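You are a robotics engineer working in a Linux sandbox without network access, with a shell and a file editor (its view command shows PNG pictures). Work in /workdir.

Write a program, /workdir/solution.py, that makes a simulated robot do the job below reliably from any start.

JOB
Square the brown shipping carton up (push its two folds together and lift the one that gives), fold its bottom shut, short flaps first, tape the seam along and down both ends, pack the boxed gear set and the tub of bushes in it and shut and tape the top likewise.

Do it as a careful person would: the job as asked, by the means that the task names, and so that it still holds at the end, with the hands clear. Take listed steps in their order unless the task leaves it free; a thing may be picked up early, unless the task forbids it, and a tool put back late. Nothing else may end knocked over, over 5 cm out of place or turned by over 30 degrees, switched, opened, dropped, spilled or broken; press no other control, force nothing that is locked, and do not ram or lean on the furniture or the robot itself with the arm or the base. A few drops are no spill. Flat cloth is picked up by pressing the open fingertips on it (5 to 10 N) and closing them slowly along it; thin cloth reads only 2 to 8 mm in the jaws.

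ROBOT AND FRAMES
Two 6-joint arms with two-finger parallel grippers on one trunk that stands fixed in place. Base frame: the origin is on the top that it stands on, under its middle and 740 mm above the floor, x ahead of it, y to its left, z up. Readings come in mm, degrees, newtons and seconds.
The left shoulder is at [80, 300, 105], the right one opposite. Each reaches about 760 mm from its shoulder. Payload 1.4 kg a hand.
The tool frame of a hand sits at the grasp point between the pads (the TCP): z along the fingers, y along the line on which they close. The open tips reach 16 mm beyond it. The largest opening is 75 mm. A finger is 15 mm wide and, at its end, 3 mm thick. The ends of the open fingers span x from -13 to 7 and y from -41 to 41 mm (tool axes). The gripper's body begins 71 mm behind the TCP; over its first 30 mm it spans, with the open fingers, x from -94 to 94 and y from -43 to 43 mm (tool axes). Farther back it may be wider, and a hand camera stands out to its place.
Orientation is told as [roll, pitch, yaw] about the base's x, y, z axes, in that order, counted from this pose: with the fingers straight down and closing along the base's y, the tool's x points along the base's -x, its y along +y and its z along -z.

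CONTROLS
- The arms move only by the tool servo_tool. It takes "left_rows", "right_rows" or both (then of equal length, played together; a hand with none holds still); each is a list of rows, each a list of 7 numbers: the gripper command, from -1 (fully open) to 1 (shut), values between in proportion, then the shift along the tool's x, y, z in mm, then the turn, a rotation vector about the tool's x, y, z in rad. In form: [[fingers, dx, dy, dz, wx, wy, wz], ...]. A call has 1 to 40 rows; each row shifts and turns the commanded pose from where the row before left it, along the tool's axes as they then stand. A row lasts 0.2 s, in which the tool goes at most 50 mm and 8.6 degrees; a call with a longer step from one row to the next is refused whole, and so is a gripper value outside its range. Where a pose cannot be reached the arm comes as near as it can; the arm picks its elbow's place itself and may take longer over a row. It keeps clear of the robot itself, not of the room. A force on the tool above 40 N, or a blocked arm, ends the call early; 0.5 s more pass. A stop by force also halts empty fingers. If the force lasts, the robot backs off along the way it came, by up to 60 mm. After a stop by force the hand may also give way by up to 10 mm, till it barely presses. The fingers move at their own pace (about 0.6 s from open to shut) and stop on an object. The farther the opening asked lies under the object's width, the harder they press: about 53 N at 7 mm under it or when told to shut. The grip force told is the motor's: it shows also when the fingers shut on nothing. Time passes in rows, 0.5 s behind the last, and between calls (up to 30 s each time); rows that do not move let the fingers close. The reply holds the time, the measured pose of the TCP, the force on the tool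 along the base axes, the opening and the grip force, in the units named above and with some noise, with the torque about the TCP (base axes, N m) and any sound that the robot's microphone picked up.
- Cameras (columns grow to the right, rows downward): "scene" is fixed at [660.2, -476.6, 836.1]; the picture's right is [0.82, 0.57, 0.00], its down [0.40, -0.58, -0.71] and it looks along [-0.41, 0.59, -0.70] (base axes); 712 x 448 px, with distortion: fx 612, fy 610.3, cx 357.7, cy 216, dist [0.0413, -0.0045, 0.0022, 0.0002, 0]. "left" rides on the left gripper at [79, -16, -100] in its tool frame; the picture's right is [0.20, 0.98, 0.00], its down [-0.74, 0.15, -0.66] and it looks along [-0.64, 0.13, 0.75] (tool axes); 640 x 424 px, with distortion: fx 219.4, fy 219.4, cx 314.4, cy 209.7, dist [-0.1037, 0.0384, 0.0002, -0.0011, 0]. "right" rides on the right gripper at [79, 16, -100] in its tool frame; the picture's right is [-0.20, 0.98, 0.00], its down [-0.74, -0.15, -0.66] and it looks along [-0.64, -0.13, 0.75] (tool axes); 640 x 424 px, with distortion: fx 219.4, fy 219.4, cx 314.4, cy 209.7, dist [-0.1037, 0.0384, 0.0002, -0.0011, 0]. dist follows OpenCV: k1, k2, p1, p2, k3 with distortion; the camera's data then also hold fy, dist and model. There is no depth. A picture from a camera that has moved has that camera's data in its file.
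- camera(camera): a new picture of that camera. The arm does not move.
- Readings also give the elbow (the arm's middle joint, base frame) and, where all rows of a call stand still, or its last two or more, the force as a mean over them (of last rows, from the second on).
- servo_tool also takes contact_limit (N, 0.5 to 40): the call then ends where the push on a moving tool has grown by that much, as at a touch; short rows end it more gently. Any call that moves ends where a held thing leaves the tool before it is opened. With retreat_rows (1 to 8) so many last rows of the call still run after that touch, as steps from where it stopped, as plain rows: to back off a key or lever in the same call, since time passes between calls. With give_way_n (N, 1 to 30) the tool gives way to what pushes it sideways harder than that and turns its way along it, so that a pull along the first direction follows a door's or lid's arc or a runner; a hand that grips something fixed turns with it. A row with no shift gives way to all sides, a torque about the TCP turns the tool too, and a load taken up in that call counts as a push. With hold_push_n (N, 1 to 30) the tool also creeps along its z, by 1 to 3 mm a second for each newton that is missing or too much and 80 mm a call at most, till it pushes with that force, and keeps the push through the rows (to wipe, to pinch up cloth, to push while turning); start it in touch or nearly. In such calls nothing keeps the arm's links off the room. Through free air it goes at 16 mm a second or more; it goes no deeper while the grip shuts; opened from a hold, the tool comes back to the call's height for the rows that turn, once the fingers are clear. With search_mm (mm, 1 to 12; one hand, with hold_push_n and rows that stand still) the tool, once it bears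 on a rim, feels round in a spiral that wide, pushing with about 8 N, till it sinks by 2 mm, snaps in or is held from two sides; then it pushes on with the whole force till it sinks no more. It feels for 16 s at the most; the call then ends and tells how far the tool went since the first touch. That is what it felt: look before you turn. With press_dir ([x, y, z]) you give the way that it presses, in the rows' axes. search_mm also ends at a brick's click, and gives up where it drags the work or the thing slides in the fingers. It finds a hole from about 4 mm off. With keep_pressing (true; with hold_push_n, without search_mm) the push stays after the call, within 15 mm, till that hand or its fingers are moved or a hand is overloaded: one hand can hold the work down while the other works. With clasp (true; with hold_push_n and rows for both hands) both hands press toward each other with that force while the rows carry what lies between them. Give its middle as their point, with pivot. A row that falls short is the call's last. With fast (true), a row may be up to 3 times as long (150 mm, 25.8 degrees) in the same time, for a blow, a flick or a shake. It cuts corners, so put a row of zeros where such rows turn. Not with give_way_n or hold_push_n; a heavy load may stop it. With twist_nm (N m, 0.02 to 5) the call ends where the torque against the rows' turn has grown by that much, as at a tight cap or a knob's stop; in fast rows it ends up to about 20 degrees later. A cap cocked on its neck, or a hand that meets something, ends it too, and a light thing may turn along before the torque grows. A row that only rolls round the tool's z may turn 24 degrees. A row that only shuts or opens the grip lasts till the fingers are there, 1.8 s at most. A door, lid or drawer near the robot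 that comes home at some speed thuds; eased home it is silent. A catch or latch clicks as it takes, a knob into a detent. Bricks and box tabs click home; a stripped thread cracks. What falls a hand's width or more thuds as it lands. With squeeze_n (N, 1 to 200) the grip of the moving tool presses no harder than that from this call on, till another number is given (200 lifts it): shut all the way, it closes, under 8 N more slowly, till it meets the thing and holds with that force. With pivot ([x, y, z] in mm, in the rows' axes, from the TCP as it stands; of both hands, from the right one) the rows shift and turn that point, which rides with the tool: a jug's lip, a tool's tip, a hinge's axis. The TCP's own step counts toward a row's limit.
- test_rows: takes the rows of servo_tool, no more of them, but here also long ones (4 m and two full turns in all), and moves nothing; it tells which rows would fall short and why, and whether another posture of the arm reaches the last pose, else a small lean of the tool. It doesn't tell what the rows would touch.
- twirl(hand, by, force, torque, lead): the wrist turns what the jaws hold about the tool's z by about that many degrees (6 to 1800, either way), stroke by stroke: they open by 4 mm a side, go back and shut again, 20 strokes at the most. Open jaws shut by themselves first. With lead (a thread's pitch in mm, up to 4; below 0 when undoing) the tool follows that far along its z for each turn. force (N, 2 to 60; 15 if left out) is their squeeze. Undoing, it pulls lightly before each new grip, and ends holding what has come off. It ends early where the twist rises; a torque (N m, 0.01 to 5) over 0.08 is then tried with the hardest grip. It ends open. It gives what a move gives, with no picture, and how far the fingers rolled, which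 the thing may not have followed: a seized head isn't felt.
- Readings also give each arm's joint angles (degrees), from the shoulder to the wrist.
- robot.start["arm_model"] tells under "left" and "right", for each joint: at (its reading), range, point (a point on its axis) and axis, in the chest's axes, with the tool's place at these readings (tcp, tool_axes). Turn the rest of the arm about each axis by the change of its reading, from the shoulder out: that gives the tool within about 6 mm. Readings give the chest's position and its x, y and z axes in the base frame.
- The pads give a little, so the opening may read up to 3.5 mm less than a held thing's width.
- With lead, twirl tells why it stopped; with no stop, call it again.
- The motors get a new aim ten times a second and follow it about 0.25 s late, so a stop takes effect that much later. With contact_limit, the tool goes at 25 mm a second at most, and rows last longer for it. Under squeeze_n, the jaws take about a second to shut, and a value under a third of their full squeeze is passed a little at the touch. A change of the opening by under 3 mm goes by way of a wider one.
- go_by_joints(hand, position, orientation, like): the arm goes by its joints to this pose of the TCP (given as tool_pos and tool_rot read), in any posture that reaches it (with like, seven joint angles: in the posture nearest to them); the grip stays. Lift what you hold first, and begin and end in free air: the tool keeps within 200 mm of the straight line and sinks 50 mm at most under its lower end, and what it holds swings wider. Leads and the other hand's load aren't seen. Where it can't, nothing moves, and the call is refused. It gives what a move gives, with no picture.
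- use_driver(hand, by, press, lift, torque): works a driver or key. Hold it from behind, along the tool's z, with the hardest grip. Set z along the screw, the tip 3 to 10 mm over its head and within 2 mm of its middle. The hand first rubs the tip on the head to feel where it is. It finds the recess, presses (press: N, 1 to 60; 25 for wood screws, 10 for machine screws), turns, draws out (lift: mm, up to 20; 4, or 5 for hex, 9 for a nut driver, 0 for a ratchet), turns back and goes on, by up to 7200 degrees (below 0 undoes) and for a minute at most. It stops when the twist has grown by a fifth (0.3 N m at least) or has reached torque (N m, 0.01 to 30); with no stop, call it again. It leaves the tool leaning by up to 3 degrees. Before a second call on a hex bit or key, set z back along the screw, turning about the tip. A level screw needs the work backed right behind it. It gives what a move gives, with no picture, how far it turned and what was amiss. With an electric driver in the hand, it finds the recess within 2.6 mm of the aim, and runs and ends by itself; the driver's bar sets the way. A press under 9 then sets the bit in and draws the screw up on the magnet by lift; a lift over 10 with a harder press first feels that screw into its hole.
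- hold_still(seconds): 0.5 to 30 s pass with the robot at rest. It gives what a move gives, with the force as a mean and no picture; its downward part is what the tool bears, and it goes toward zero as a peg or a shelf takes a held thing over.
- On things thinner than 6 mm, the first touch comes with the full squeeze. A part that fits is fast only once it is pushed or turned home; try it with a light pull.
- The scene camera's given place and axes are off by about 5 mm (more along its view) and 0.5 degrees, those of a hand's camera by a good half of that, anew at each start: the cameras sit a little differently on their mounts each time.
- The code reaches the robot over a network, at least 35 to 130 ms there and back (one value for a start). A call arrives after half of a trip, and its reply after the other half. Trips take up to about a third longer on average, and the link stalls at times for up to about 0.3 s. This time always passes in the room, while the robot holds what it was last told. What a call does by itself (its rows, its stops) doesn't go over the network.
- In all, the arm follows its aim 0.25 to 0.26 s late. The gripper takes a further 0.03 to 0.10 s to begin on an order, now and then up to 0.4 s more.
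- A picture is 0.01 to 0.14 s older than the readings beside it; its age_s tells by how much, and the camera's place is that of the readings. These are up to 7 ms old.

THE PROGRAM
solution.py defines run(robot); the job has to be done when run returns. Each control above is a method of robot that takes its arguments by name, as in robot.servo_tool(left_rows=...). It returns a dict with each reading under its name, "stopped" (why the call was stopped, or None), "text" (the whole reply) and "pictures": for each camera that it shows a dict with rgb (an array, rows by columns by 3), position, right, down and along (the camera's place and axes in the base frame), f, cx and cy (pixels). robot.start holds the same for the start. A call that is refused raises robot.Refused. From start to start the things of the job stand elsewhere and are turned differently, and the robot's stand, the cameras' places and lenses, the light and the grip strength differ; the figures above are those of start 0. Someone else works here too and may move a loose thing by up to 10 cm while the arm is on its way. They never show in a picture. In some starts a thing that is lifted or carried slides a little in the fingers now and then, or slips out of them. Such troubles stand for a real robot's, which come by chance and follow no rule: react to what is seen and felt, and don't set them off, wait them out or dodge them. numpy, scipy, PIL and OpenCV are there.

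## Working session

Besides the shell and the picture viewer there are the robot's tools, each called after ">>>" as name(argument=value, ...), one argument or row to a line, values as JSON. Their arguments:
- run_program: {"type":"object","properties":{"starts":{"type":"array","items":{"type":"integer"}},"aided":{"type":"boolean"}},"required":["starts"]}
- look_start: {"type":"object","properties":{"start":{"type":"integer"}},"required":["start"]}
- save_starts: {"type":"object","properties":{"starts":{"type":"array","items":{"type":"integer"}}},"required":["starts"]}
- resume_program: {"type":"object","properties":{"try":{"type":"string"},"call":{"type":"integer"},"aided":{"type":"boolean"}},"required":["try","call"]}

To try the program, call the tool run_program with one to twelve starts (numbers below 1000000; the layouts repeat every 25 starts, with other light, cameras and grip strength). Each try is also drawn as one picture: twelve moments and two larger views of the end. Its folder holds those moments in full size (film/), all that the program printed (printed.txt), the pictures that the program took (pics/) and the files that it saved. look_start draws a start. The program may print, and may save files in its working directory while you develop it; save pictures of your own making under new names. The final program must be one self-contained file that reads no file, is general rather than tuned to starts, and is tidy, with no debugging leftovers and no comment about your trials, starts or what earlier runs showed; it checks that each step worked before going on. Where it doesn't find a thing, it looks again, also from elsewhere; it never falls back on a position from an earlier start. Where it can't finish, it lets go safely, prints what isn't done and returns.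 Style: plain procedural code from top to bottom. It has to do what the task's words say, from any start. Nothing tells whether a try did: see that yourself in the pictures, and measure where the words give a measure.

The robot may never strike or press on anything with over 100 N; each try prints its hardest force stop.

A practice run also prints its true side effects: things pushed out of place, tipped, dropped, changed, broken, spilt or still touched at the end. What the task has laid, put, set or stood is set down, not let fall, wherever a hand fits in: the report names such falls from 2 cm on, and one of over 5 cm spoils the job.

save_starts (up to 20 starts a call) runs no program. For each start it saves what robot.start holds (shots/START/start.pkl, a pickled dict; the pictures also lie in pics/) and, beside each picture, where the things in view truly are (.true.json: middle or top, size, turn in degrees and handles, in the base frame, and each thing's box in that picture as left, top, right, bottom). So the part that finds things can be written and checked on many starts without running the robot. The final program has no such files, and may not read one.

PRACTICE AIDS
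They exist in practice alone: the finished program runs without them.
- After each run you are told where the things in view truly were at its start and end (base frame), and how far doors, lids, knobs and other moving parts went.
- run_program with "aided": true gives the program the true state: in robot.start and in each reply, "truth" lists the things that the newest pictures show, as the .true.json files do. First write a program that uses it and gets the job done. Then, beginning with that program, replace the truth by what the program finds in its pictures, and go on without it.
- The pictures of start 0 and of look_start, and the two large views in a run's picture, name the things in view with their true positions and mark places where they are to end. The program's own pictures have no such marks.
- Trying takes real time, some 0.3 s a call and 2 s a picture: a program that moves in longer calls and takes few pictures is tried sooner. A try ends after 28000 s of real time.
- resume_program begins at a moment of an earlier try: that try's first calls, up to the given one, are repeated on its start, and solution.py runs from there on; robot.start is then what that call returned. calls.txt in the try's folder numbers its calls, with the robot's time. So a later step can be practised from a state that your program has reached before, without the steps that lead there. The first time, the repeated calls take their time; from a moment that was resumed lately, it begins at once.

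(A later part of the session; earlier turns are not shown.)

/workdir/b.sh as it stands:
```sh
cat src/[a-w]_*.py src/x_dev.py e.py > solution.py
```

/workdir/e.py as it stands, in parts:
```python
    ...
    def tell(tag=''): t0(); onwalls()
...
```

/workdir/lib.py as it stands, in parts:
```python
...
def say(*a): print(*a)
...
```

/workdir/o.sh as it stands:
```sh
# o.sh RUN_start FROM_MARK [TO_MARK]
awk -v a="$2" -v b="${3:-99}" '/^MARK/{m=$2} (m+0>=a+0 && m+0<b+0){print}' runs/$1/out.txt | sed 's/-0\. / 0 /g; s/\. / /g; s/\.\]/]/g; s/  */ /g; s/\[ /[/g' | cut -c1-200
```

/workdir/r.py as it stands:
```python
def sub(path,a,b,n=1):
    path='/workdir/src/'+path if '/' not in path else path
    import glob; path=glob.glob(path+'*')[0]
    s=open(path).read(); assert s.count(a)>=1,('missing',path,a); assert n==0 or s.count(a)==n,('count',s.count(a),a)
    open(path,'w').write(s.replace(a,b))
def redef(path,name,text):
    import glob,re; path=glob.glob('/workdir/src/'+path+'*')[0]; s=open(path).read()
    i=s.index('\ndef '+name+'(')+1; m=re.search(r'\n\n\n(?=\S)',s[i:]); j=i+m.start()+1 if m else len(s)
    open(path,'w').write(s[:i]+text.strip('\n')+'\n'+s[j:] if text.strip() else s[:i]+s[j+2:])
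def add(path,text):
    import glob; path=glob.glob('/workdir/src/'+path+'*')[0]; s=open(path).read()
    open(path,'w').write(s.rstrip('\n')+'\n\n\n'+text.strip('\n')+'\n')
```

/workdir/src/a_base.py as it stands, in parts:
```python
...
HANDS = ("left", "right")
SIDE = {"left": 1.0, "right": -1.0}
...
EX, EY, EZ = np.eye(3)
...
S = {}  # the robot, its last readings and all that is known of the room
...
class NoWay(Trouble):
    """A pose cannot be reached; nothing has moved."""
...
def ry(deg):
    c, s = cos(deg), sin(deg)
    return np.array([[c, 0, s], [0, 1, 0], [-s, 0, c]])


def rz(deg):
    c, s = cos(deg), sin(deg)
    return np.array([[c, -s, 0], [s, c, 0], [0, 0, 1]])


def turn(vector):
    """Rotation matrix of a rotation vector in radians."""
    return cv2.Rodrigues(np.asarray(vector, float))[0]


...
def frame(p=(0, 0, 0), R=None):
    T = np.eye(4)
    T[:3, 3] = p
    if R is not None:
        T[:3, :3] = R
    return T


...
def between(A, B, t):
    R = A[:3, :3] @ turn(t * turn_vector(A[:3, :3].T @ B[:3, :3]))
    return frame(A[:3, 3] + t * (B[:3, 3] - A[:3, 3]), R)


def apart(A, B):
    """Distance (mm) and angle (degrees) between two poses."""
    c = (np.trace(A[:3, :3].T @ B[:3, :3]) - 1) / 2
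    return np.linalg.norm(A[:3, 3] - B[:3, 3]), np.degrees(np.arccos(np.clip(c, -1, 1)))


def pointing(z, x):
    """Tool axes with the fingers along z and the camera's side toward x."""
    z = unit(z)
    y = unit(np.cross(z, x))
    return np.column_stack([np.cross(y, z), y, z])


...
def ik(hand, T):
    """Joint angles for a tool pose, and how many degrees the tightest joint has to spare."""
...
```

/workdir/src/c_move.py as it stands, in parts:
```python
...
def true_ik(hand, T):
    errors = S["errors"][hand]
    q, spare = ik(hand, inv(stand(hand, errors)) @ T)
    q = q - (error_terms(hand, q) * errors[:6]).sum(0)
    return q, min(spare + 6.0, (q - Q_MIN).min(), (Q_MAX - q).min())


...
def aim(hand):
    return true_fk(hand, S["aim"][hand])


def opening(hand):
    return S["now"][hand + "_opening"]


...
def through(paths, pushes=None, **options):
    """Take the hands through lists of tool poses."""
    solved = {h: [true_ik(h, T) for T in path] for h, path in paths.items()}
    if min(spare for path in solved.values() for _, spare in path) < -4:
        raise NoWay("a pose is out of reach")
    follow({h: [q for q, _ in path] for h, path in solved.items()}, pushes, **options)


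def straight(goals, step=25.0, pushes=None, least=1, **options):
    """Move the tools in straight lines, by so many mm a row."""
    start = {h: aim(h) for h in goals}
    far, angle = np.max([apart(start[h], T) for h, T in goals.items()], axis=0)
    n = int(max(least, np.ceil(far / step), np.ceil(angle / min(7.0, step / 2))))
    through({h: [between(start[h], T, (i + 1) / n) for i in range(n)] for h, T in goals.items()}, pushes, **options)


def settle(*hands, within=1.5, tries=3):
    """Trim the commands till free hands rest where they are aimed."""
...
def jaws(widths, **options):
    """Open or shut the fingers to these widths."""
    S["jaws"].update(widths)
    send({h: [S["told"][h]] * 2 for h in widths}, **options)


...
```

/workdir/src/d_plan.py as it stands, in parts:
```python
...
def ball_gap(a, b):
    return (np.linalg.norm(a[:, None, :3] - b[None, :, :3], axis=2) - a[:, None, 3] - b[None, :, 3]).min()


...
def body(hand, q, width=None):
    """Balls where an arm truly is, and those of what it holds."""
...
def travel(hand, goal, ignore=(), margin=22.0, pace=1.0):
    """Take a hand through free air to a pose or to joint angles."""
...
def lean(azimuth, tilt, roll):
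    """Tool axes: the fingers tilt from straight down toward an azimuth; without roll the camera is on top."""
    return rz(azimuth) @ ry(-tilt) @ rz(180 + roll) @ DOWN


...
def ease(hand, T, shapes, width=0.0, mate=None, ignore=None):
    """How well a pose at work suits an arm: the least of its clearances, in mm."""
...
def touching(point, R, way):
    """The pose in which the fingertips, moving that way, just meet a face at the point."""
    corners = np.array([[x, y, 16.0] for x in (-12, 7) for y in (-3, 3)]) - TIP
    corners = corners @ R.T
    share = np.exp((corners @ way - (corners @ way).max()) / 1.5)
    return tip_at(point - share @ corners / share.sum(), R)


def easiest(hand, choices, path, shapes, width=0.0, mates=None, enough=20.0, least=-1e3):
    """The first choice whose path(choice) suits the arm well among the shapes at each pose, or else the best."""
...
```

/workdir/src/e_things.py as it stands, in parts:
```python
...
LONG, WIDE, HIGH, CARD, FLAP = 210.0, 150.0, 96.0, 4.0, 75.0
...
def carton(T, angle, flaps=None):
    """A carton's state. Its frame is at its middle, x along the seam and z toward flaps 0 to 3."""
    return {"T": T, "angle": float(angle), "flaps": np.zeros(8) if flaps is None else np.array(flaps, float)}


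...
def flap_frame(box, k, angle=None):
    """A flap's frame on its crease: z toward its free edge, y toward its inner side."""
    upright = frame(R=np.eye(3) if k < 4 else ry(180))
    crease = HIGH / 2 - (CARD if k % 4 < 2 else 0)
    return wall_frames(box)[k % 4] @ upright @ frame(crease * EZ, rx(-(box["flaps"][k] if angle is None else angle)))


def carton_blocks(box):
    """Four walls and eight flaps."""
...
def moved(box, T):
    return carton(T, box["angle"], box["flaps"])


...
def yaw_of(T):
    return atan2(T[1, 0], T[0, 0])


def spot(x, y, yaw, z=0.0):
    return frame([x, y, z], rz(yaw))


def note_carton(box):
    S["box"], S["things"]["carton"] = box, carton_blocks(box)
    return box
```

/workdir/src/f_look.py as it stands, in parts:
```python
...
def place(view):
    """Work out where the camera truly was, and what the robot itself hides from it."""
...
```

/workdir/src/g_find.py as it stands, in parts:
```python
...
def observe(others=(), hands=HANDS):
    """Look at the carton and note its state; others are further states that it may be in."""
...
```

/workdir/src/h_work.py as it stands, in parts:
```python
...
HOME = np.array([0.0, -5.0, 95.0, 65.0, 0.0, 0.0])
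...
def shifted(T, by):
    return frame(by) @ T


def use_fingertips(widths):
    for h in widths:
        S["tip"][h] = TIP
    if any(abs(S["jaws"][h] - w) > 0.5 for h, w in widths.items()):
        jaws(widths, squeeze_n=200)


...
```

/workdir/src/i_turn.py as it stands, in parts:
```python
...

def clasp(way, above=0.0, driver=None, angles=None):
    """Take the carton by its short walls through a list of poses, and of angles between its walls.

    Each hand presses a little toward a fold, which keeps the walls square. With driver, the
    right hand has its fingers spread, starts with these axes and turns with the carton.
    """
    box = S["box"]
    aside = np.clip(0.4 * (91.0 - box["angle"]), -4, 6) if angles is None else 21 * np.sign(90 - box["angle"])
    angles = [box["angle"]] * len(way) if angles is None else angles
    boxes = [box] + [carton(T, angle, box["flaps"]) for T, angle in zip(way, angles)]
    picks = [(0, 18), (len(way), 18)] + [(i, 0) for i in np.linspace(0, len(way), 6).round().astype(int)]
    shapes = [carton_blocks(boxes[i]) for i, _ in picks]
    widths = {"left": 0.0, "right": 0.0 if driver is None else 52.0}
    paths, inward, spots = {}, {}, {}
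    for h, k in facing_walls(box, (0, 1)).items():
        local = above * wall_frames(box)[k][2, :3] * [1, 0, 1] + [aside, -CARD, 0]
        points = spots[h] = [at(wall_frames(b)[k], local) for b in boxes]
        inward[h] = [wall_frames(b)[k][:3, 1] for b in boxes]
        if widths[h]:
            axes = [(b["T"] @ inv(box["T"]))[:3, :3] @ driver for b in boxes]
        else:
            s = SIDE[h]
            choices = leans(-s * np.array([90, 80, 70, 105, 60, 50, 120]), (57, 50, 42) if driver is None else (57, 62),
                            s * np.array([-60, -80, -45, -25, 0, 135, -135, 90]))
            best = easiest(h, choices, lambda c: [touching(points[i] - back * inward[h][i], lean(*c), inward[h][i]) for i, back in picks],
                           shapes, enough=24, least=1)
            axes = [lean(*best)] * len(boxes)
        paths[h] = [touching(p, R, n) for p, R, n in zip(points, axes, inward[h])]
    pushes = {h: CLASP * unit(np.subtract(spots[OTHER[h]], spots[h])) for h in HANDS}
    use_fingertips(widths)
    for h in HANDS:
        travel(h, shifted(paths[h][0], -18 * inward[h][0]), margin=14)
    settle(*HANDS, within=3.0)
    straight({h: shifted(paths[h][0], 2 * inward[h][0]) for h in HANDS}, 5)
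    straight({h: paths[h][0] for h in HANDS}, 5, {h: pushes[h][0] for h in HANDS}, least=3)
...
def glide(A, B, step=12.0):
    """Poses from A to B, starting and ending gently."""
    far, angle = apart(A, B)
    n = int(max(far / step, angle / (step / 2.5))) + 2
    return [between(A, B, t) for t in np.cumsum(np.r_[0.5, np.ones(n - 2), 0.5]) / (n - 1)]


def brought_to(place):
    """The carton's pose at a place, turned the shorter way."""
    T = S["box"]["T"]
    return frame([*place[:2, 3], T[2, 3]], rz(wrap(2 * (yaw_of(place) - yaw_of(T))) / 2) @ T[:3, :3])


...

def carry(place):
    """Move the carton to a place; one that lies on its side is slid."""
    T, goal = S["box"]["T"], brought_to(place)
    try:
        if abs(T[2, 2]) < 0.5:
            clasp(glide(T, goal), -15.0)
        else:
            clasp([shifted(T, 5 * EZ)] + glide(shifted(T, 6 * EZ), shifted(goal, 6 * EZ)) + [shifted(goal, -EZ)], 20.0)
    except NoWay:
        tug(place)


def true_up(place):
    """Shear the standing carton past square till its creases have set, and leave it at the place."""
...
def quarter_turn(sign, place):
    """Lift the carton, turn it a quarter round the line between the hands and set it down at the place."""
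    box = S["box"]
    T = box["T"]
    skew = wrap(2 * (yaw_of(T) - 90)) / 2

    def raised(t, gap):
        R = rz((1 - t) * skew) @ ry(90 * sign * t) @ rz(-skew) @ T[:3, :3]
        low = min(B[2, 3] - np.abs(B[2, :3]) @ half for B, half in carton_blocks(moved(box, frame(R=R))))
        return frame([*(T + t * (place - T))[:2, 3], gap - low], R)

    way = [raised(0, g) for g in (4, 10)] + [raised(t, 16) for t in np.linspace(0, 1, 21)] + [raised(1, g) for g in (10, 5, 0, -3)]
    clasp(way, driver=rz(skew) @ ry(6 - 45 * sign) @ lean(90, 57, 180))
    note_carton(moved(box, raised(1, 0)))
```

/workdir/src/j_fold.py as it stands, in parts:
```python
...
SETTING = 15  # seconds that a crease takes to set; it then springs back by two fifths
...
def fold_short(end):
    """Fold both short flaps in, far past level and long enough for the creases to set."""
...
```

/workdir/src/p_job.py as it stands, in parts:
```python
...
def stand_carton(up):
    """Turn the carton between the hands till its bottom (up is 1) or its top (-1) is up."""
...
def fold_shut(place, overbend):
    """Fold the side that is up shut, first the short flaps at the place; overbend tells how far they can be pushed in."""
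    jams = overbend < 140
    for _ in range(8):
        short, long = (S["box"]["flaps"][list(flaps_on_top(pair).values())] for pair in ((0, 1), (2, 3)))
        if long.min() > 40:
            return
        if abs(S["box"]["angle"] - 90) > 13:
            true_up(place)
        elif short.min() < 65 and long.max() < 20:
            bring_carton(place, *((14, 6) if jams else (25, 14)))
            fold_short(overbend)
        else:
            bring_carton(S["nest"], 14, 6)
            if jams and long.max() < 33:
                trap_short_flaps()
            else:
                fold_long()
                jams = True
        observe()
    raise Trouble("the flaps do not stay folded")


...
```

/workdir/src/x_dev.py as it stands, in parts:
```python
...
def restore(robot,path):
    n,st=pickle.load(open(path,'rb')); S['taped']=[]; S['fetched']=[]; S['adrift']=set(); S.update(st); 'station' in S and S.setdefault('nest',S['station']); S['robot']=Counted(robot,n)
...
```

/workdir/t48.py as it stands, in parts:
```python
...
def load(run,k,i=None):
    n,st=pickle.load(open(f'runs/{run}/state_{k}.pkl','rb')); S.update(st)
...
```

```bash
cd /workdir && cat > ed.py <<'E'
from r import *
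sub('i_','''def clasp(way, above=0.0, driver=None, angles=None):
    """Take the carton by its short walls through a list of poses, and of angles between its walls.
''','''def clasp(way, above=0.0, driver=None):
    """Take the carton by its short walls through a list of poses.
''')
sub('i_','''    aside = np.clip(0.4 * (91.0 - box["angle"]), -4, 6) if angles is None else 21 * np.sign(90 - box["angle"])
    angles = [box["angle"]] * len(way) if angles is None else angles
    boxes = [box] + [carton(T, angle, box["flaps"]) for T, angle in zip(way, angles)]
''','''    aside = np.clip(0.4 * (91.0 - box["angle"]), -4, 6)
    boxes = [box] + [moved(box, T) for T in way]
''')
sub('i_','''            best = easiest(h, choices, lambda c: [touching(points[i] - back * inward[h][i], lean(*c), inward[h][i]) for i, back in picks],
                           shapes, enough=24, least=1)
''','''            best = easiest(h, choices if driver is None else [(-70, 57, -60)] + choices,
                           lambda c: [touching(points[i] - back * inward[h][i], lean(*c), inward[h][i]) for i, back in picks],
                           shapes, enough=24 if driver is None else 9, least=1)
''')
redef('i_','tug','''
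def pinches(hand, boxes):
    """Ways for a hand to pinch an open flap and to go with it through these states: (ease, flap, pose on the flap), best first."""
    stops = [(box, carton_blocks(box), frame(back * EZ)) for back, states in ((-40, [boxes[0], boxes[-1]]), (0, boxes)) for box in states]
    found = []
    for k in np.flatnonzero(boxes[0]["flaps"] < 65):
        end = (WIDE if k % 4 < 2 else LONG) / 2 - 25
        for x, slant, way in itertools.product((0, -end, end), (0, -25, 25, -50, 50), (1, -1)):
            pinch = frame([x, -CARD / 2, FLAP - 10], ry(slant) @ pointing(-EZ, way * EX))
            poses = [flap_frame(box, k) @ pinch @ back for box, _, back in stops]
            if all(ik(hand, T)[1] > 5 for T in poses):
                found.append((min(ease(hand, T, shapes, 50.0).min() for T, (_, shapes, _) in zip(poses, stops)), k, pinch))
    return sorted((option for option in found if option[0] > 4), key=lambda option: -option[0])


def lead_by_flaps(holds, boxes):
    """Pinch a flap with one hand or with each, and slide the carton through these states."""
    paths = {h: [flap_frame(box, k) @ pinch for box in [S["box"]] + boxes] for h, (_, k, pinch) in holds.items()}
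    use_fingertips({h: 50.0 for h in holds})
    for h in HANDS:
        travel(h, HOME + [15 * SIDE[h], -10, 10, 0, 0, 0], margin=14)
    for h in holds:
        travel(h, paths[h][0] @ frame(-40 * EZ), margin=14)
    settle(*holds, within=3.0)
    straight({h: paths[h][0] for h in holds}, 8)
    jaws({h: 0.0 for h in holds})
    say('pinched', [opening(h) for h in holds]); tell()  #D
    through(paths)
    tell()  #D
    jaws({h: 50.0 for h in holds})
    straight({h: aim(h) @ frame(-40 * EZ) for h in holds}, 10)
    note_carton(boxes[-1])


def tug(place):
    """Drag the carton toward a place by one of its flaps, where the two hands cannot get at it."""
    box = S["box"]
    for share in (1.0, 0.5):
        way = [moved(box, T) for T in glide(box["T"], between(box["T"], brought_to(place), share), 8)]
        options = [(h, option) for h in HANDS for option in pinches(h, [box, way[-1]])[:1]]
        if options:
            return lead_by_flaps(dict([max(options, key=lambda o: o[1][0])]), way)
    raise NoWay("the carton is out of reach")
''')
redef('i_','true_up','''
def pinch_pair(boxes):
    """A pinch for each hand, such that the hands shear the carton as they go through these states."""
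    options = {h: pinches(h, boxes) for h in HANDS}
    for pair in sorted(itertools.product(*options.values()), key=lambda pair: -min(pair[0][0], pair[1][0])):
        paths = [[flap_frame(box, k) @ pinch for box in boxes] for _, k, pinch in pair]
        spans = [apart(A, B)[0] for A, B in zip(*paths)]
        levers = np.diff(spans) / np.radians(np.diff([box["angle"] for box in boxes]))
        if np.abs(levers).min() > 45 and all(ball_gap(*(body(h, true_ik(h, T)[0], 50.0)[0] for h, T in zip(HANDS, poses))) > 22
                                             for poses in zip(*paths)):
            say('pair', [(round(e), k, P[0, 3]) for e, k, P in pair], levers.round())  #D
            return dict(zip(HANDS, pair))


def true_up(place):
    """Square the standing carton by two of its flaps, at the place if the hands reach.

    Walls that have been nearly flat again are held far past square till their creases have set.
    """
    box, goal = S["box"], brought_to(place)
    turns = [box["angle"], 138, 95] if box["angle"] < 62 else [box["angle"], 90 + np.sign(90 - box["angle"]) * np.array(10), 92]
    for end, swing in itertools.product((goal, box["T"]), (0, 0.5, 1)):
        peak = between(box["T"], end, 0.7)
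        poses = [box["T"], peak @ frame(R=rz(swing * (90 - turns[1]))), end]
        legs = [[carton(between(poses[i], poses[i + 1], t), turns[i] + t * (turns[i + 1] - turns[i]), box["flaps"])
                 for t in np.linspace(0, 1, 25)] for i in (0, 1)]
        holds = pinch_pair(legs[0][::12] + legs[1][-1:])
        if holds:
            return lead_by_flaps(holds, legs[0] + legs[1][:1] * 5 * SETTING * (turns[1] > 120) + legs[1])
    tug(place)
''')
sub('i_','''    clasp(way, driver=rz(skew) @ ry(6 - 45 * sign) @ lean(90, 57, 180))
''','''    # The right hand holds its wall a little past square, since the open carton gives way as it is turned.
    bias = turn(np.radians(0 if S["taped"] else 2 + 4 * sign) * T[:3, 2])
    clasp(way, driver=bias @ rz(skew) @ ry(6 - 45 * sign) @ lean(90, 57, 180))
''')
sub('i_','np.sign(90 - box["angle"]) * np.array(10)','10 * np.sign(90 - box["angle"])')
sub('i_','SETTING * (turns[1] > 120)','SETTING * int(turns[1] > 120)')
sub('p_','''if abs(S["box"]["angle"] - 90) > 13:''','''if not S["taped"] and not 83 < S["box"]["angle"] < 104 and short.min() < 65:''')
E
python3 ed.py; head -20 src/a_base.py; grep -n "^def turn(" -A3 src/a_base.py
cat > t50.py <<'E'
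from lib import *
import lib
n,st=pickle.load(open('runs/089_start47/state_3.pkl','rb')); S.update(st)
lib.lead_by_flaps=lambda holds,boxes: print('     lead',list(holds),len(boxes),boxes[-1]['T'][:2,3].round(),round(yaw_of(boxes[-1]['T'])))
for x,y,yaw,a in [(169,76,-68,65),(189,81,-83,78),(205,74,-77,80),(200,76,-90,82),(181,145,-160,40),(157,177,11,43),(200,76,-90,53),(200,76,-90,108),(235,76,-95,108),(244,70,-61,46)]:
    note_carton(carton(spot(x,y,yaw,123),a)); print(x,y,yaw,a); t=time.time()
    try: true_up(S['stand'])
    except Trouble as e: print(e)
    print('     %.1fs'%(time.time()-t))
E
python3 t50.py
```

```text
import re
from functools import partial

import cv2
import numpy as np
from scipy.ndimage import gaussian_filter
from scipy.spatial.transform import Rotation

HANDS = ("left", "right")
SIDE = {"left": 1.0, "right": -1.0}
OTHER = {"left": "right", "right": "left"}
EX, EY, EZ = np.eye(3)
DOWN = np.diag([-1.0, 1.0, -1.0])

S = {}  # the robot, its last readings and all that is known of the room


class Trouble(Exception):
    """A step could not be done."""

64:def turn(vector):
65-    """Rotation matrix of a rotation vector in radians."""
66-    return cv2.Rodrigues(np.asarray(vector, float))[0]
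67-
169 76 -68 65
pair [(5, np.int64(3), np.float64(0.0)), (25, np.int64(2), np.float64(80.0))] [76. 68. 66.]
     lead ['left', 'right'] 50 [200.  76.] -90
     0.2s
189 81 -83 78
pair [(20, np.int64(2), np.float64(0.0)), (26, np.int64(3), np.float64(-80.0))] [-65. -71. -72.]
     lead ['left', 'right'] 50 [200.  76.] -90
     0.2s
205 74 -77 80
pair [(10, np.int64(3), np.float64(0.0)), (25, np.int64(2), np.float64(80.0))] [72. 66. 66.]
     lead ['left', 'right'] 50 [200.  76.] -90
     0.2s
200 76 -90 82
pair [(20, np.int64(2), np.float64(0.0)), (26, np.int64(3), np.float64(-80.0))] [-67. -72. -72.]
     lead ['left', 'right'] 50 [200.  76.] -90
     0.2s
181 145 -160 40
     lead ['left'] 23 [200.  76.] -90
     1.4s
157 177 11 43
     lead ['right'] 14 [178. 126.] 50
     1.6s
200 76 -90 53
     lead ['left'] 2 [200.  76.] -90
     1.5s
200 76 -90 108
pair [(19, np.int64(2), np.float64(0.0)), (26, np.int64(3), np.float64(-80.0))] [-74. -67. -67.]
     lead ['left', 'right'] 50 [200.  76.] -90
     0.2s
235 76 -95 108
pair [(19, np.int64(2), np.float64(0.0)), (26, np.int64(3), np.float64(-80.0))] [-74. -67. -67.]
     lead ['left', 'right'] 50 [200.  76.] -90
     0.2s
244 70 -61 46
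     lead ['left'] 11 [200.  76.] -90
     1.5s
```

```bash
cd /workdir && sed -i 's/^import re$/import itertools\nimport re/' src/a_base.py && cat > t51.py <<'E'
from lib import *
import lib
from multiprocessing import Pool
n,st=pickle.load(open('runs/089_start47/state_3.pkl','rb')); S.update(st)
lib.say=lambda *a:None
def f(a):
    x,y,yaw=a; out=''
    for swing in (0,0.5,1):
        T=spot(x,y,yaw,123); P=T@frame(R=rz(swing*(90-138))); T0=T@frame(R=rz(swing*(90-48)))
        boxes=[carton(T0,48),carton(between(T0,P,.5),93),carton(P,138),carton(T,95)]
        h=pinch_pair(boxes); out+='%3d'%min(o[0] for o in h.values()) if h else '  .'
    return out
Y=range(-90,90,20)
with Pool(8) as p:
  for x,y in [(200,76),(200,30),(200,0),(235,0),(200,-40)]:
    print('%4d%4d'%(x,y),'|'.join(p.map(f,[(x,y,w) for w in Y])))
print(list(Y))
E
python3 t51.py; nproc
```

```text
 200  76   .  .  .|  .  .  .|  .  .  .|  .  .  .|  .  .  .|  .  .  .|  .  .  .|  . 12  .|  . 13  .
 200  30   .  .  .|  .  .  .|  . 17  .|  .  .  .|  .  .  .|  .  .  .|  .  .  .| 13 14  .|  .  .  .
 200   0  15  .  .|  .  9  .|  6 17  .|  .  .  .|  .  .  8|  .  .  .|  .  4  .| 14 13  .|  . 13  .
 235   0  11  .  .|  . 15  .| 17 18  .|  .  .  .|  .  .  .|  .  .  .|  . 12  .| 13 16  .|  . 13  .
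 200 -40   .  .  .|  . 13  .| 10 17  .|  .  .  .|  .  .  8|  .  .  .|  .  .  .| 14  .  .|  .  8  .
[-90, -70, -50, -30, -10, 10, 30, 50, 70]
2
```

```bash
cd /workdir && cat > ed.py <<'E'
from r import *
redef('i_','true_up','''
def true_up(place):
    """Square the standing carton by two of its flaps, or else drag it to where both hands reach them.

    Walls that have been nearly flat again are held far past square till their creases have set.
    """
    box, flat = S["box"], S["box"]["angle"] < 62
    turns = [box["angle"], 138, 95] if flat else [box["angle"], 90 + 10 * np.sign(90 - box["angle"]), 92]
    roomy = min((brought_to(spot(place[0, 3], 15, yaw)) for yaw in (-30, 70)), key=lambda T: apart(T, box["T"])[1])
    for end, swing in itertools.product((brought_to(place), box["T"], roomy @ frame(R=rz(-20))), (0, 0.5, 1)):
        poses = [box["T"], end @ frame(R=rz(swing * (90 - turns[1]))), end]
        there, back = ([carton(between(poses[i], poses[i + 1], t), turns[i] + t * (turns[i + 1] - turns[i]), box["flaps"])
                        for t in np.linspace(0, 1, count)] for i, count in ((0, 37), (1, 15 if flat else 6)))
        holds = pinch_pair(there[::12] + back[-1:])
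        if holds:
            return lead_by_flaps(holds, there + back[:1] * (5 * SETTING if flat else 5) + back)
    tug(roomy)
''')
E
python3 ed.py
cat > t50.py <<'E'
from lib import *
import lib
n,st=pickle.load(open('runs/089_start47/state_3.pkl','rb')); S.update(st)
lib.say=lambda *a:None
def lead(holds,boxes): print(' >',[(h[0],round(o[0])) for h,o in holds.items()],boxes[-1]['T'][:2,3].round(),round(yaw_of(boxes[-1]['T'])),end=''); note_carton(boxes[-1])
lib.lead_by_flaps=lead
for x,y,yaw,a in [(169,76,-68,65),(189,81,-83,78),(205,74,-77,80),(200,76,-90,82),(181,145,-160,40),(157,177,11,43),(200,76,-90,53),(200,76,-90,108),(235,76,-95,108),(244,70,-61,46),(200,76,-20,30)]:
    note_carton(carton(spot(x,y,yaw,123),a)); print(x,y,yaw,a,end=''); t=time.time()
    try:
        for i in range(3):
            if not 83<S['box']['angle']<104: true_up(S['stand'])
    except Trouble as e: print(e)
    print('     %.1fs'%(time.time()-t))
E
python3 t50.py
cat > e.py <<'E'
def trial(robot):
    restore(robot,'/workdir/runs/089_start47/state_3.pkl')
    stand_carton(1)
    for a in (70,):
        b=S['box']; way=[carton(b['T'],x,b['flaps']) for x in np.linspace(b['angle'],a,13)]
        lead_by_flaps(pinch_pair(way[::6]),way); observe()
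        true_up(S['stand']); observe()
    b=S['box']; way=[carton(b['T'],x,b['flaps']) for x in np.linspace(b['angle'],64,13)]
    lead_by_flaps(pinch_pair(way[::6]),way); observe()
    fold_short(150); observe()
    fold_shut(S['stand'],150)
E
sh b.sh
```

```text
169 76 -68 65 > [('l', 5), ('r', 25)] [200.  76.] -90     0.3s
189 81 -83 78 > [('l', 20), ('r', 26)] [200.  76.] -90     0.3s
205 74 -77 80 > [('l', 10), ('r', 25)] [200.  76.] -90     0.3s
200 76 -90 82 > [('l', 20), ('r', 26)] [200.  76.] -90     0.3s
181 145 -160 40 > [('r', 18)] [200.  15.] 150 > [('l', 26), ('r', 16)] [200.  15.] 130     4.6s
157 177 11 43 > [('r', 24)] [200.  15.] -30 > [('l', 26), ('r', 16)] [200.  15.] -50     4.1s
200 76 -90 53 > [('l', 14), ('r', 24)] [200.  15.] -130     1.9s
200 76 -90 108 > [('l', 19), ('r', 26)] [200.  76.] -90     0.3s
235 76 -95 108 > [('l', 19), ('r', 26)] [200.  76.] -90     0.3s
244 70 -61 46 > [('l', 31)] [200.  15.] -30 > [('l', 26), ('r', 17)] [200.  15.] -50     4.4s
200 76 -20 30 > [('l', 11)] [200.  15.] -30 > [('l', 26)] [200.  15.] -30 > [('l', 26)] [200.  15.] -30     7.2s
```

>>> resume_program(
  try="089_start47",
  call=255,
  aided=true,
)

```text
start 47: the program ran to its end; ended at 795 s after 123 calls; force stops 0; side effects: none; picture: runs/092_start47/film.png
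truly, at the start (base frame, mm): brown shipping carton middle [149.0, -34.0, 2.0], turned -113.0 degrees; boxed gear set middle [222.0, 213.0, 18.0], turned 153.0 degrees; brown shipping carton inside top [111.0, -17.0, 79.0], turned -113.0 degrees; tub of bushes middle [8.0, 124.0, 19.0], turned 116.0 degrees; red tape gun middle [290.0, -381.0, 29.0], turned -2.0 degrees; carton leaflet middle [441.0, 65.0, 133.0], turned -87.0 degrees; brown shipping carton back top flap middle [170.0, -206.0, 11.0], turned to 0.0 degrees (shut 90.0, open 0.0); brown shipping carton front top flap middle [229.0, -68.0, 2.0], turned to 0.0 degrees (shut 90.0, open 0.0); brown shipping carton left top flap middle [237.0, -39.0, 8.0], turned to 0.0 degrees (shut 90.0, open 0.0); brown shipping carton back wall middle [90.0, -172.0, 11.0], turned to 178.0 degrees (shut 90.0, open 0.0); brown shipping carton left wall middle [161.0, -6.0, 8.0], turned to 2.0 degrees (shut 90.0, open 0.0); brown shipping carton right wall middle [78.0, -199.0, 4.0], turned to 2.0 degrees (shut 90.0, open 0.0); brown shipping carton left bottom flap middle [85.0, 26.0, 8.0], turned to 0.0 degrees (shut 90.0, open 0.0); blue motor lead middle [149.0, 620.0, 3.0]; brown shipping carton front bottom flap middle [70.0, 0.0, 2.0], turned to 0.0 degrees (shut 90.0, open 0.0); blue plug middle [25.0, 594.0, 7.0], turned 90.0 degrees
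truly, at the end (base frame, mm): brown shipping carton middle [152.0, -61.0, 124.0], turned -35.0 degrees; boxed gear set middle [389.0, 354.0, 18.0], turned -152.0 degrees; brown shipping carton inside top [196.0, 2.0, 166.0], turned -35.0 degrees; tub of bushes middle [350.0, 455.0, 19.0], turned -108.0 degrees; brown shipping carton front bottom flap middle [152.0, -61.0, 210.0], turned to -0.8 degrees (shut 90.0, open 0.0); brown shipping carton right bottom flap middle [279.0, -55.0, 206.0], turned to 1.3 degrees (shut 90.0, open 0.0); brown shipping carton right wall middle [279.0, -56.0, 124.0], turned to 93.6 degrees (shut 90.0, open 0.0); brown shipping carton left bottom flap middle [103.0, 67.0, 206.0], turned to -1.4 degrees (shut 90.0, open 0.0); brown shipping carton back bottom flap middle [231.0, 70.0, 210.0], turned to 1.3 degrees (shut 90.0, open 0.0); brown shipping carton left wall middle [104.0, 66.0, 124.0], turned to 93.6 degrees (shut 90.0, open 0.0); brown shipping carton back wall middle [231.0, 71.0, 124.0], turned to 86.4 degrees (shut 90.0, open 0.0); brown shipping carton front top flap middle [152.0, -61.0, 38.0], turned to -0.1 degrees (shut 90.0, open 0.0); brown shipping carton right top flap middle [279.0, -56.0, 42.0], turned to 0.3 degrees (shut 90.0, open 0.0); brown shipping carton left top flap middle [104.0, 66.0, 42.0], turned to 0.9 degrees (shut 90.0, open 0.0); brown shipping carton back top flap middle [232.0, 71.0, 38.0], turned to -0.5 degrees (shut 90.0, open 0.0); carton leaflet middle [441.0, 65.0, 133.0], turned -87.0 degrees
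truly, parts that move: brown shipping carton back top flap turns from 90 (shut) to 0 (open) degrees: 0 at the start, -1 to 1.5 on the way, -0.5 at the end; brown shipping carton front top flap turns from 90 (shut) to 0 (open) degrees: 0 at the start, -0.9 to 1.4 on the way, -0.1 at the end; brown shipping carton left top flap turns from 90 (shut) to 0 (open) degrees: 0 at the start, 0 to 1.3 on the way, 0.9 at the end; brown shipping carton back wall turns from 90 (shut) to 0 (open) degrees: 178 at the start, 45.2 to 178 on the way, 86.4 at the end; brown shipping carton left wall turns from 90 (shut) to 0 (open) degrees: 2 at the start, 2 to 134.8 on the way, 93.6 at the end; brown shipping carton right wall turns from 90 (shut) to 0 (open) degrees: 2 at the start, 2 to 134.8 on the way, 93.6 at the end; brown shipping carton left bottom flap turns from 90 (shut) to 0 (open) degrees: 0 at the start, -1.4 to 3 on the way, -1.4 at the end; brown shipping carton front bottom flap turns from 90 (shut) to 0 (open) degrees: 0 at the start, -2.7 to 1.7 on the way, -0.8 at the end
```

```bash
cd /workdir && sh o.sh 092_start47 0 | sed 's/np.int64//g; s/np.float64//g' | cut -c1-110
```

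```text
easiest left 33 [-90 42 -60]
easiest right 30 [90 57 60]
slack 2.6
 on [22 -10 -1] [-17 -4 -2]
 on [22 -9 3] [-16 -3 -1]
 T [203 73 80] rpy [89 0 -93] a 93.6 [-1 -2 1 0 1 0 1 -0]
 V 0.75 [200 77 79] yaw -90 a 93 [0 0 1 0 2 1 0 0] | err [-4 4 0] 1.6 0.2 [1 2 0 -1 1 0 -1 0]
easiest left 13 [-70 57 -60]
slack 8.2
 on [4 -9 3] [-8 -4 -5]
 on [2 -9 -9] [-11 -6 -6]
 T [211 72 125] rpy [0 1 -91] a 92.0 [-1 -1 1 0 1 0 1 -0]
 V 0.79 [208 75 123] yaw -90 a 92 [-2 0 2 3 2 2 0 1] | err [-3 2 -1] 1.1 -0.4 [-1 2 1 2 0 1 -1 1]
pair [(18, (2), (0.0)), (25, (3), (-80.0))] [-69 -62]
pinched [2.4, 2.7]
 T [211 73 124] rpy [0 0 -91] a 92.2 [-1 -1 1 3 1 0 1 -0]
 T [209 73 125] rpy [0 0 -91] a 73.3 [-1 -1 2 3 1 0 1 -0]
 V 0.79 [206 74 123] yaw -93 a 73 [0 -5 1 3 2 1 1 1] | err [-2 3 -1] 0.2 0.1 [1 -2 0 1 0 0 0 1]
pair [(19, (2), (0.0)), (24, (3), (-80.0))] [-64 -69 -73 -74]
pinched [2.6, 2.6]
 T [209 70 124] rpy [0 0 -94] a 74.1 [-1 -2 1 3 1 0 1 -0]
 T [202 72 124] rpy [0 0 -91] a 93.9 [-1 -2 1 3 1 0 0 -0]
 V 0.68 [200 75 123] yaw -91 a 94 [0 2 1 3 1 0 1 2] | err [-2 3 -1] 0.3 0.3 [1 4 0 2 0 0 1 2]
pair [(15, (2), (0.0)), (24, (3), (-80.0))] [-69 -60]
pinched [2.6, 2.7]
 T [203 72 124] rpy [0 0 -92] a 94.4 [-1 -2 1 3 1 0 0 -0]
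 T [201 70 125] rpy [0 0 -92] a 67.1 [-1 -3 1 4 1 0 0 -0]
 V 0.62 [195 68 123] yaw -100 a 72 [0 0 2 2 1 1 1 2] | err [-3 2 -1] 0.3 -1.2 [1 4 0 1 0 0 1 2]
easiest left 4 [45 45 180]
easiest right 14 [0 52 180]
bend 150 [10 11]
 T [199 62 124] rpy [0 0 -55] a 2.0 [3 5 -3 -5 1 0 -1 -1]
 V 0.7 [150 6 123] yaw -54 a 39 [2 -1 3 1 1 1 1 1] | err [-2 4 -1] 0.2 1.6 [2 -1 2 1 0 1 1 2]
pinched [2.5]
 T [150 1 124] rpy [0 0 -55] a 38.5 [0 0 1 2 1 0 0 -0]
 T [193 0 126] rpy [-1 0 -34] a 42.6 [0 0 1 2 1 0 0 2]
 V 0.72 [188 5 123] yaw -34 a 44 [2 3 2 -1 2 1 1 2] | err [-3 4 -1] 0.3 0.7 [1 2 1 -1 1 1 1 0]
pair [(11, (3), (80.0)), (14, (1), (0.0))] [73 69 50 54]
pinched [2.7, 2.6]
 T [191 4 124] rpy [0 0 -34] a 42.8 [0 2 1 0 1 0 0 1]
 T [192 6 125] rpy [0 0 -35] a 94.9 [-1 3 -1 1 1 0 0 -0]
 V 0.66 [190 9 123] yaw -34 a 93 [1 4 0 1 1 1 1 0] | err [-2 4 -1] 0.8 -0.4 [2 3 1 -1 0 1 1 1]
easiest left 8 [-50 50 -135]
easiest right 25 [90 57 80]
 ! 378 ["left hand out of reach, approached as far as the arm can: row 29 (row 29: the arm would meet the robo
EXC Trouble('the robot stopped short (out of reach)') run:2650 > trial:2749 > fold_shut:2487 > bring_carton:24
real 410 cpu 21 MB 160
```

```bash
cd /workdir && cat > ed.py <<'E'
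from r import *
redef('i_','carry','''
def carry(place):
    """Move the carton to a place; one that lies on its side is slid."""
    T, goal = S["box"]["T"], brought_to(place)
    if abs(T[2, 2]) < 0.5:
        way, above = glide(T, goal), -15.0
    else:
        way, above = [shifted(T, 5 * EZ)] + glide(shifted(T, 6 * EZ), shifted(goal, 6 * EZ)) + [shifted(goal, -EZ)], 20.0
    for move in (partial(clasp, way, above, least=10), partial(tug, place)):
        with suppress(NoWay):
            return move()
    clasp(way, above)
''')
sub('i_','def clasp(way, above=0.0, driver=None):','def clasp(way, above=0.0, driver=None, least=1):')
sub('i_','else 9, least=1)','else 9, least=least)')
sub('i_','boxes[0]["flaps"] < 65','boxes[0]["flaps"] < 30')
sub('a_','from functools','from contextlib import suppress\nfrom functools')
E
python3 ed.py; cat src/m_pack.py
```

```text
# ---------------------------------------------------------------- picking up and setting down

HOVER = 65 * EZ
GRIP_WIDTHS = {"gear set": (30, 60), "tub": (30, 60), "gun": (15, 30)}
FLOOR = 2 * CARD


def good_grip(offset, tilt):
    return frame([offset, 0, 28], lean(0, tilt, 180))


def grips(name, for_work=False):
    """Tool poses in a thing's frame: those to pack or to tape with, or all that do to move it."""
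    if name == "gun":
        return [GUN_GRIP @ frame(R=ry(-4) @ rz(spin)) for spin in ((0,) if for_work else (0, 180))]
    spins = range(0, 360, 180 if name == "gear set" else 30)
    offset = 23 if for_work and name == "gear set" else 0
    return [frame(R=rz(spin)) @ good_grip(offset, tilt) for tilt in ((38,) if for_work else (8, 30, 19, 42)) for spin in spins]


def thing_balls(name):
    if name == "gun":
        return GUN_BALLS
    reach = GOODS[name][0] / 2 - 27
    return np.array([[x, 0, 24, 33] for x in (-reach, 0, reach)])


def in_hand(hand, name, grip):
    """Note that the hand holds a thing; grip is the tool's pose in the thing's frame."""
    balls = thing_balls(name)
    S["things"].pop(name, None)
    S["holds"][hand], S["grip"] = name, grip
    S["held"][hand] = np.column_stack([at(inv(grip), balls[:, :3]), balls[:, 3]])
    if name == "gun":
        S["load"][hand], S["tip"][hand] = (GUN_WEIGHT, at(inv(grip), GUN_MIDDLE)), at(inv(grip), ROLLER)


def empty(hand):
    S["holds"][hand], S["held"][hand], S["load"][hand] = None, np.zeros((0, 4)), (0.0, np.zeros(3))
    S["tip"][hand], S["push"][hand] = np.zeros(3), np.zeros(6)


def grip_ease(hand, T, name=None):
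    """How well an arm gets down to a pose, at the thing of that name."""
    poses = (T, shifted(T, HOVER))
    if min(ik(hand, P)[1] for P in poses) < -2:
        return -99.0
    low, high = (ease(hand, P, S["things"]["carton"], 60.0 if name == "gun" else 75.0, ignore=name) for P in poses)
    return min(low.min(), high[0] + 10, high[1:].min(), 28.0)


def best_grip(hand, name, T, choices):
    """That one of the grips which suits the hand best for the thing at T, and its ease."""
    scores = [grip_ease(hand, T @ grip, name) - 0.05 * k - 0.02 * abs(ik(hand, T @ grip)[0][5]) for k, grip in enumerate(choices)]
    return choices[int(np.argmax(scores))], max(scores)


def make_room(hand, T):
    """Take the other hand away if it is near where this one is to go."""
    other, there = OTHER[hand], np.vstack(body(hand, true_ik(hand, T)[0]))
    if ball_gap(there, body(other, S["aim"][other])[0][:FIXED]) < 50:
        travel(other, HOME + [25 * SIDE[other], -20, 15, 0, 0, 0], margin=14)


def holds_on(hand):
    name = S["holds"][hand]
    say('hold', name, opening(hand))  #D
    return GRIP_WIDTHS[name][0] < opening(hand) < GRIP_WIDTHS[name][1]


def check_hold(hand):
    if not holds_on(hand):
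        raise Trouble("the %s has slipped out of the fingers" % S["holds"][hand])


def release(hand, name):
    jaws({hand: 60.0 if name == "gun" else 75.0}, squeeze_n=200)
    empty(hand)


def gun_shows(view, T, rays):
    """Which rays of a view meet the red parts of the gun at T, and which the top of its roll of tape."""
    eye = inv(T) @ view["T"]
    origin, rays = eye[:3, 3], rays @ eye[:3, :3].T + 1e-9
    reach = (53 - origin[2]) / rays[:, 2:]
    radius = np.linalg.norm(origin[:2] + np.where(reach > 0, reach, 1e4) * rays[:, :2] - [33, 8], axis=1)
    near, far = np.sort((HANDLE - origin)[:, None] / rays, axis=0)
    return (radius < 38) | ((radius > 54) & (near.max(1) < far.min(1))), (radius > 39) & (radius < 54)


def see_grip(hand, views):
    """Note how the gun hangs in the fingers, where it may have slid or sagged; True if it is still held well."""
    G, pivot = tool(hand) @ inv(S["first grip"]), frame(S["first grip"][:3, 3])
    views = shaded(views, S["things"]["carton"])
    own = next(view for view in views if view["camera"] == hand)
    rays = own["rays"][::2, ::2][own["depth"][::2, ::2] > 150]
    red, orange = (2 * suit(own, kinds, project(own, at(own["T"], rays))) - 1 for kinds in ("red", "orange card"))

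    def hanging(x):
        return G @ pivot @ nudge(x) @ inv(pivot)

    def score(x):
        reds, ring = gun_shows(own, hanging(x), rays)
        return (red @ reds + 0.5 * orange @ ring) / ((red > 0).sum() + 20) - 0.003 * np.linalg.norm(x * [1, 1, 1, 1, 2, 1])

    best = np.zeros(6)
    for step, span in ((8.0, 3), (4.0, 2), (2.0, 2)):
        moves = lattice(*[step * np.arange(-span, span + 1)] * 3) @ np.eye(6)[[0, 2, 4]]
        best = max(best + moves, key=score)
    sc = score(best)  #D
    G = hanging(best)
    x, share = fit(views, lambda x: outline("gun", hanging(x)), "red orange card", [6, 1.5, 4, 1, 4, 1], (6, 4, 4))
    in_hand(hand, "gun", inv(hanging(x)) @ tool(hand))
    say('grip', best[::2], round(sc, 2), x, round(share, 2), S["grip"][:3, 3], atan2(S["grip"][0, 2], -S["grip"][2, 2]).round(1)); gun(hand)  #D
    return S["grip"][2, 3] < 37 and abs(S["grip"][0, 2]) < sin(14)


def hover_over(hand, name, choices):
    """Bring the open hand over a thing and look at it from there, till it lies as expected; gives the grip."""
    for _ in range(4):
        grip = best_grip(hand, name, S[name], choices)[0]
        make_room(hand, S[name] @ grip)
        travel(hand, shifted(S[name] @ grip, HOVER), margin=16)
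        settle(hand)
        was, yaws = S[name], [0] if name == "tub" else yaw_of(S[name]) + np.arange(-40, 41, 4)
        now = find(shaded(take(hand, "scene"), S["things"]["carton"]), name, was[:2, 3], (110, 110), yaws)
        far, angle = apart(was, seek(name) if now is None else note(name, now))
        if far < 14 and angle < 8:
            return grip
    raise Trouble("the %s does not stay where it is seen" % name)


def pick(hand, name, choices):
    """Grip a thing from above and lift it; grip it anew if it is missed or slips."""
    for _ in range(4):
        release(hand, name)
        grip = S["first grip"] = hover_over(hand, name, choices)
        T = S[name] @ grip
        straight({hand: shifted(T, 34 * EZ)}, 10)
        settle(hand)
        straight({hand: T}, 8)
        if tool(hand)[2, 3] > T[2, 3] + 15:
            say('came down on it')  #D
            straight({hand: shifted(T, HOVER)}, 10)
            continue
        jaws({hand: 0.0}, squeeze_n=200 if name == "gun" else 35)
        in_hand(hand, name, grip)
        straight({hand: shifted(T, HOVER)}, 10)
        if not holds_on(hand):
            note(name, S[name])
        elif name != "gun" or see_grip(hand, take(hand, "scene")):
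            return
        else:
            set_down(hand, S[name])
    release(hand, name)
    raise Trouble("the %s does not stay in the fingers" % name)


def set_down(hand, place):
    """Lower what the hand holds over a place on the table, and let go."""
    name, T = S["holds"][hand], place @ S["grip"]
    straight({hand: shifted(T, 8 * EZ)}, 10)
    check_hold(hand)
    straight({hand: shifted(T, -4 * EZ)}, 3)
    weight, S["tip"][hand] = S["load"][hand]
    if weight:
        straight({hand: shifted(T, -EZ)}, 3, {hand: -weight * EZ}, least=4)
    release(hand, name)
    straight({hand: shifted(T, HOVER)}, 14)
    note(name, place)


def put(hand, place):
    """Carry what the hand holds to a place on the table, or to another if that is out of reach, and set it down."""
    name = S["holds"][hand]
    if min(true_ik(hand, shifted(place @ S["grip"], up * HOVER))[1] for up in (0, 1)) < -2:
        place = place_for(name, hand, S["grip"], hand, grips(name), [])[1]
    make_room(hand, place @ S["grip"])
    travel(hand, shifted(place @ S["grip"], HOVER), margin=22, pace=0.7)
    settle(hand, within=3.0)
    check_hold(hand)
    if name == "gun":
        see_grip(hand, take(hand, "scene"))
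    set_down(hand, place)


def spare_room(name, spots, yaw, keep_out):
    """How far a thing that is laid at these spots keeps from all else; less than 20 at the table's edge and in the boxes."""
    balls = thing_balls(name)
    feet = [block(frame(foot(h)), [-45, -105, -105], [45, 105, 100]) for h in HANDS]
    blocks = POLE + feet + [b for other, thing in S["things"].items() if other != name for b in thing]
    laid = np.tile(np.column_stack([balls[:, :3] @ rz(yaw).T * [1, 1, 0.3], balls[:, 3]]), (len(spots), 1, 1))
    laid[..., :3] += spots[:, None]
    gaps, clear = (block_gaps(laid.reshape(-1, 4), near).reshape(len(spots), -1).min(1) for near in (blocks, keep_out + feet))
    return np.min([gaps - 3, 2 * clear + 20, 2 * (inside_table(laid[..., :3]) - laid[..., 3]).min(1) + 10], axis=0)


def free_places(name, hands, keep_out):
    """Places for a thing that are clear of all else, those handiest for these hands first."""
    spots, found = lattice(np.arange(0, 580, 20), np.arange(-700, 701, 20), 0), []
    for yaw in range(0, 360, {"gun": 15, "gear set": 30, "tub": 45}[name]):
        gaps, held = spare_room(name, spots, yaw, keep_out), spots + rz(yaw) @ grips(name)[0][:3, 3]
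        cost = np.max([np.abs(np.linalg.norm((held - foot(h))[:, :2], axis=1) - 320) for h in hands], axis=0)
        found += [(cost[k] - 3 * min(gaps[k], 55), *spots[k, :2], yaw) for k in np.flatnonzero(gaps > 8)]
    return [spot(*place) for _, *place in sorted(found)]


def place_for(name, hand, grip, taker, wanted, keep_out):
    """How handy the best free place is where this hand can set the thing down for the taker, and that place."""
    def better(best, place):
        score = spare_room(name, place[None, :3, 3], yaw_of(place), keep_out)[0]
        for h, choices in ((hand, [grip]), (taker, wanted)):
            score = min(score, best_grip(h, name, place, choices)[1]) if score > best[0] else score
        return (score, place) if score > best[0] else best

    best = (-40.0, S[name])
    near = (p for p in free_places(name, {hand, taker}, keep_out)
            if ik(hand, p @ grip)[1] > 4 and any(ik(taker, p @ g)[1] > 4 for g in wanted))
    for place, _ in zip(near, range(250)):
        best = better(best, place)
        if best[0] > 20:
            return best
    for spread in np.geomspace(25, 2, 250):
        best = better(best, best[1] @ spot(*spread * RANDOM.normal(size=3) * [1, 1, 0.6]))
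    return best


def best_move(taker, name, wanted, keep_out):
    """The handiest way to move a thing for the taker: its ease, the hand, its grip and the new place."""
    best = (-99.0, None, None, None)
    for hand in (taker, OTHER[taker]):
        for choices in [[g] for g in grips(name)] if name == "gun" else [grips(name)]:
            grip, easy = best_grip(hand, name, S[name], choices)
            if easy + 6 > max(best[0], 0) and best[0] < 16:
                score, place = place_for(name, hand, grip, taker, wanted, keep_out)
                best = max(best, (min(score, easy + 6), hand, grip, place), key=lambda move: move[0])
    return best


def hand_to(taker, name, wanted, keep_out):
    """Move a thing, from hand to hand if need be, till it lies clear of the boxes and the taker can take one of these grips."""
    def handiness():
        balls = np.column_stack([at(S[name], thing_balls(name)[:, :3]), thing_balls(name)[:, 3]])
        return -99 if keep_out and block_gaps(balls, keep_out).min() < -18 else best_grip(taker, name, S[name], wanted)[1]

    for enough in (12 if keep_out else 2, 2, 2):
        if handiness() > enough:
            return
        score, hand, grip, place = best_move(taker, name, wanted, keep_out)
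        if score < 9 and name != "gun" and best_grip(taker, name, S[name], grips(name))[1] < 0:
            score, hand, grip, place = best_move(taker, name, grips(name), [])
        if score < max(handiness(), 0):
            break
        say('move', name, hand, place[:2, 3], round(yaw_of(place)), round(score))  #D
        pick(hand, name, [grip] if name == "gun" else grips(name))
        put(hand, place if name == "gun" else on_table(place @ grip @ inv(S["grip"])))
    if handiness() < -4:
        raise NoWay("there is no free place for the %s" % name)


def fetch(hand, name, wanted):
    hand_to(hand, name, wanted, [])
    pick(hand, name, wanted)


# ---------------------------------------------------------------- packing

def reaching(hand, T):
    """The pose, leaned away from the shoulder as far as the wrist needs to bend and to clear the carton."""
    axis, middle = unit(np.cross(T[:3, 3] - foot(hand), EZ)), T[:3, 3] + 50 * EZ
    for angle in np.radians(np.arange(0, 46, 2)):
        P = frame(middle, turn(axis * angle)) @ frame(-middle) @ T
        q, spare = true_ik(hand, P)
        if spare > 5 and block_gaps(body(hand, q)[0][HAND_BALLS:FIXED], S["things"]["carton"]).min() > 0:
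            break
    return P


def lower_in(hand, name, end):
    """Set one of the goods down at one end of the open carton."""
    def inside(x, z):
        seam = seam_frame(S["box"])
        return reaching(hand, spot(*seam[:2, 3], yaw_of(seam) + end, FLOOR) @ frame([x, 0, z]) @ good_grip(0, 38))

    way = [(48, 205), (52, 153), (62, 135), (62, 85), (56, 50)]
    observe(hands=[OTHER[hand]])
    make_room(hand, inside(*way[0]))
    travel(hand, inside(*way[0]), margin=20, pace=0.7)
    settle(hand, within=2.5)
    check_hold(hand)
    for point in way[1:] + [(56, 8)]:
        straight({hand: inside(*point)}, 9)
    show(hand)  #D
    straight({hand: inside(56, -3)}, 3)
    show(hand); tell()  #D
    jaws({hand: 70.0})
    empty(hand)
    for point in way[::-1]:
        straight({hand: inside(*point)}, 14)


def is_packed(hand, name, end):
    """Look into the carton for the colour of one of the goods: first at its own end, then all over."""
    seam = seam_frame(S["box"])
    points = at(spot(*seam[:2, 3], yaw_of(seam) + end), lattice(np.arange(95, -96, -5), np.arange(-60, 61, 5), FLOOR + GOODS[name][2]))
    make_room(hand, tip_at(points.mean(0) + 220 * EZ, lean(-45 * SIDE[hand], 30, 0)))
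    for part in (points[:500:13], points[::23], points[-500::13]):
        watch(hand, part, 82)
        area = 25 * (evidence(shaded(take(hand), S["things"]["carton"]), "cool" if name == "tub" else "paper", points) > 0.3).sum()
        say('packed', name, area)  #D
        if area > (400 if name == "tub" else 1200):
            return True
    return False


def pack(name, end):
    hand = S["packer"][name]
    if name not in S["fetched"] or not is_packed(hand, name, end):
        fetch(hand, name, grips(name, True))
        S["fetched"].append(name)
        lower_in(hand, name, end)
        if not is_packed(hand, name, end):
            raise Trouble("the %s is not seen in the carton" % name)
    S["things"].pop(name, None)
```

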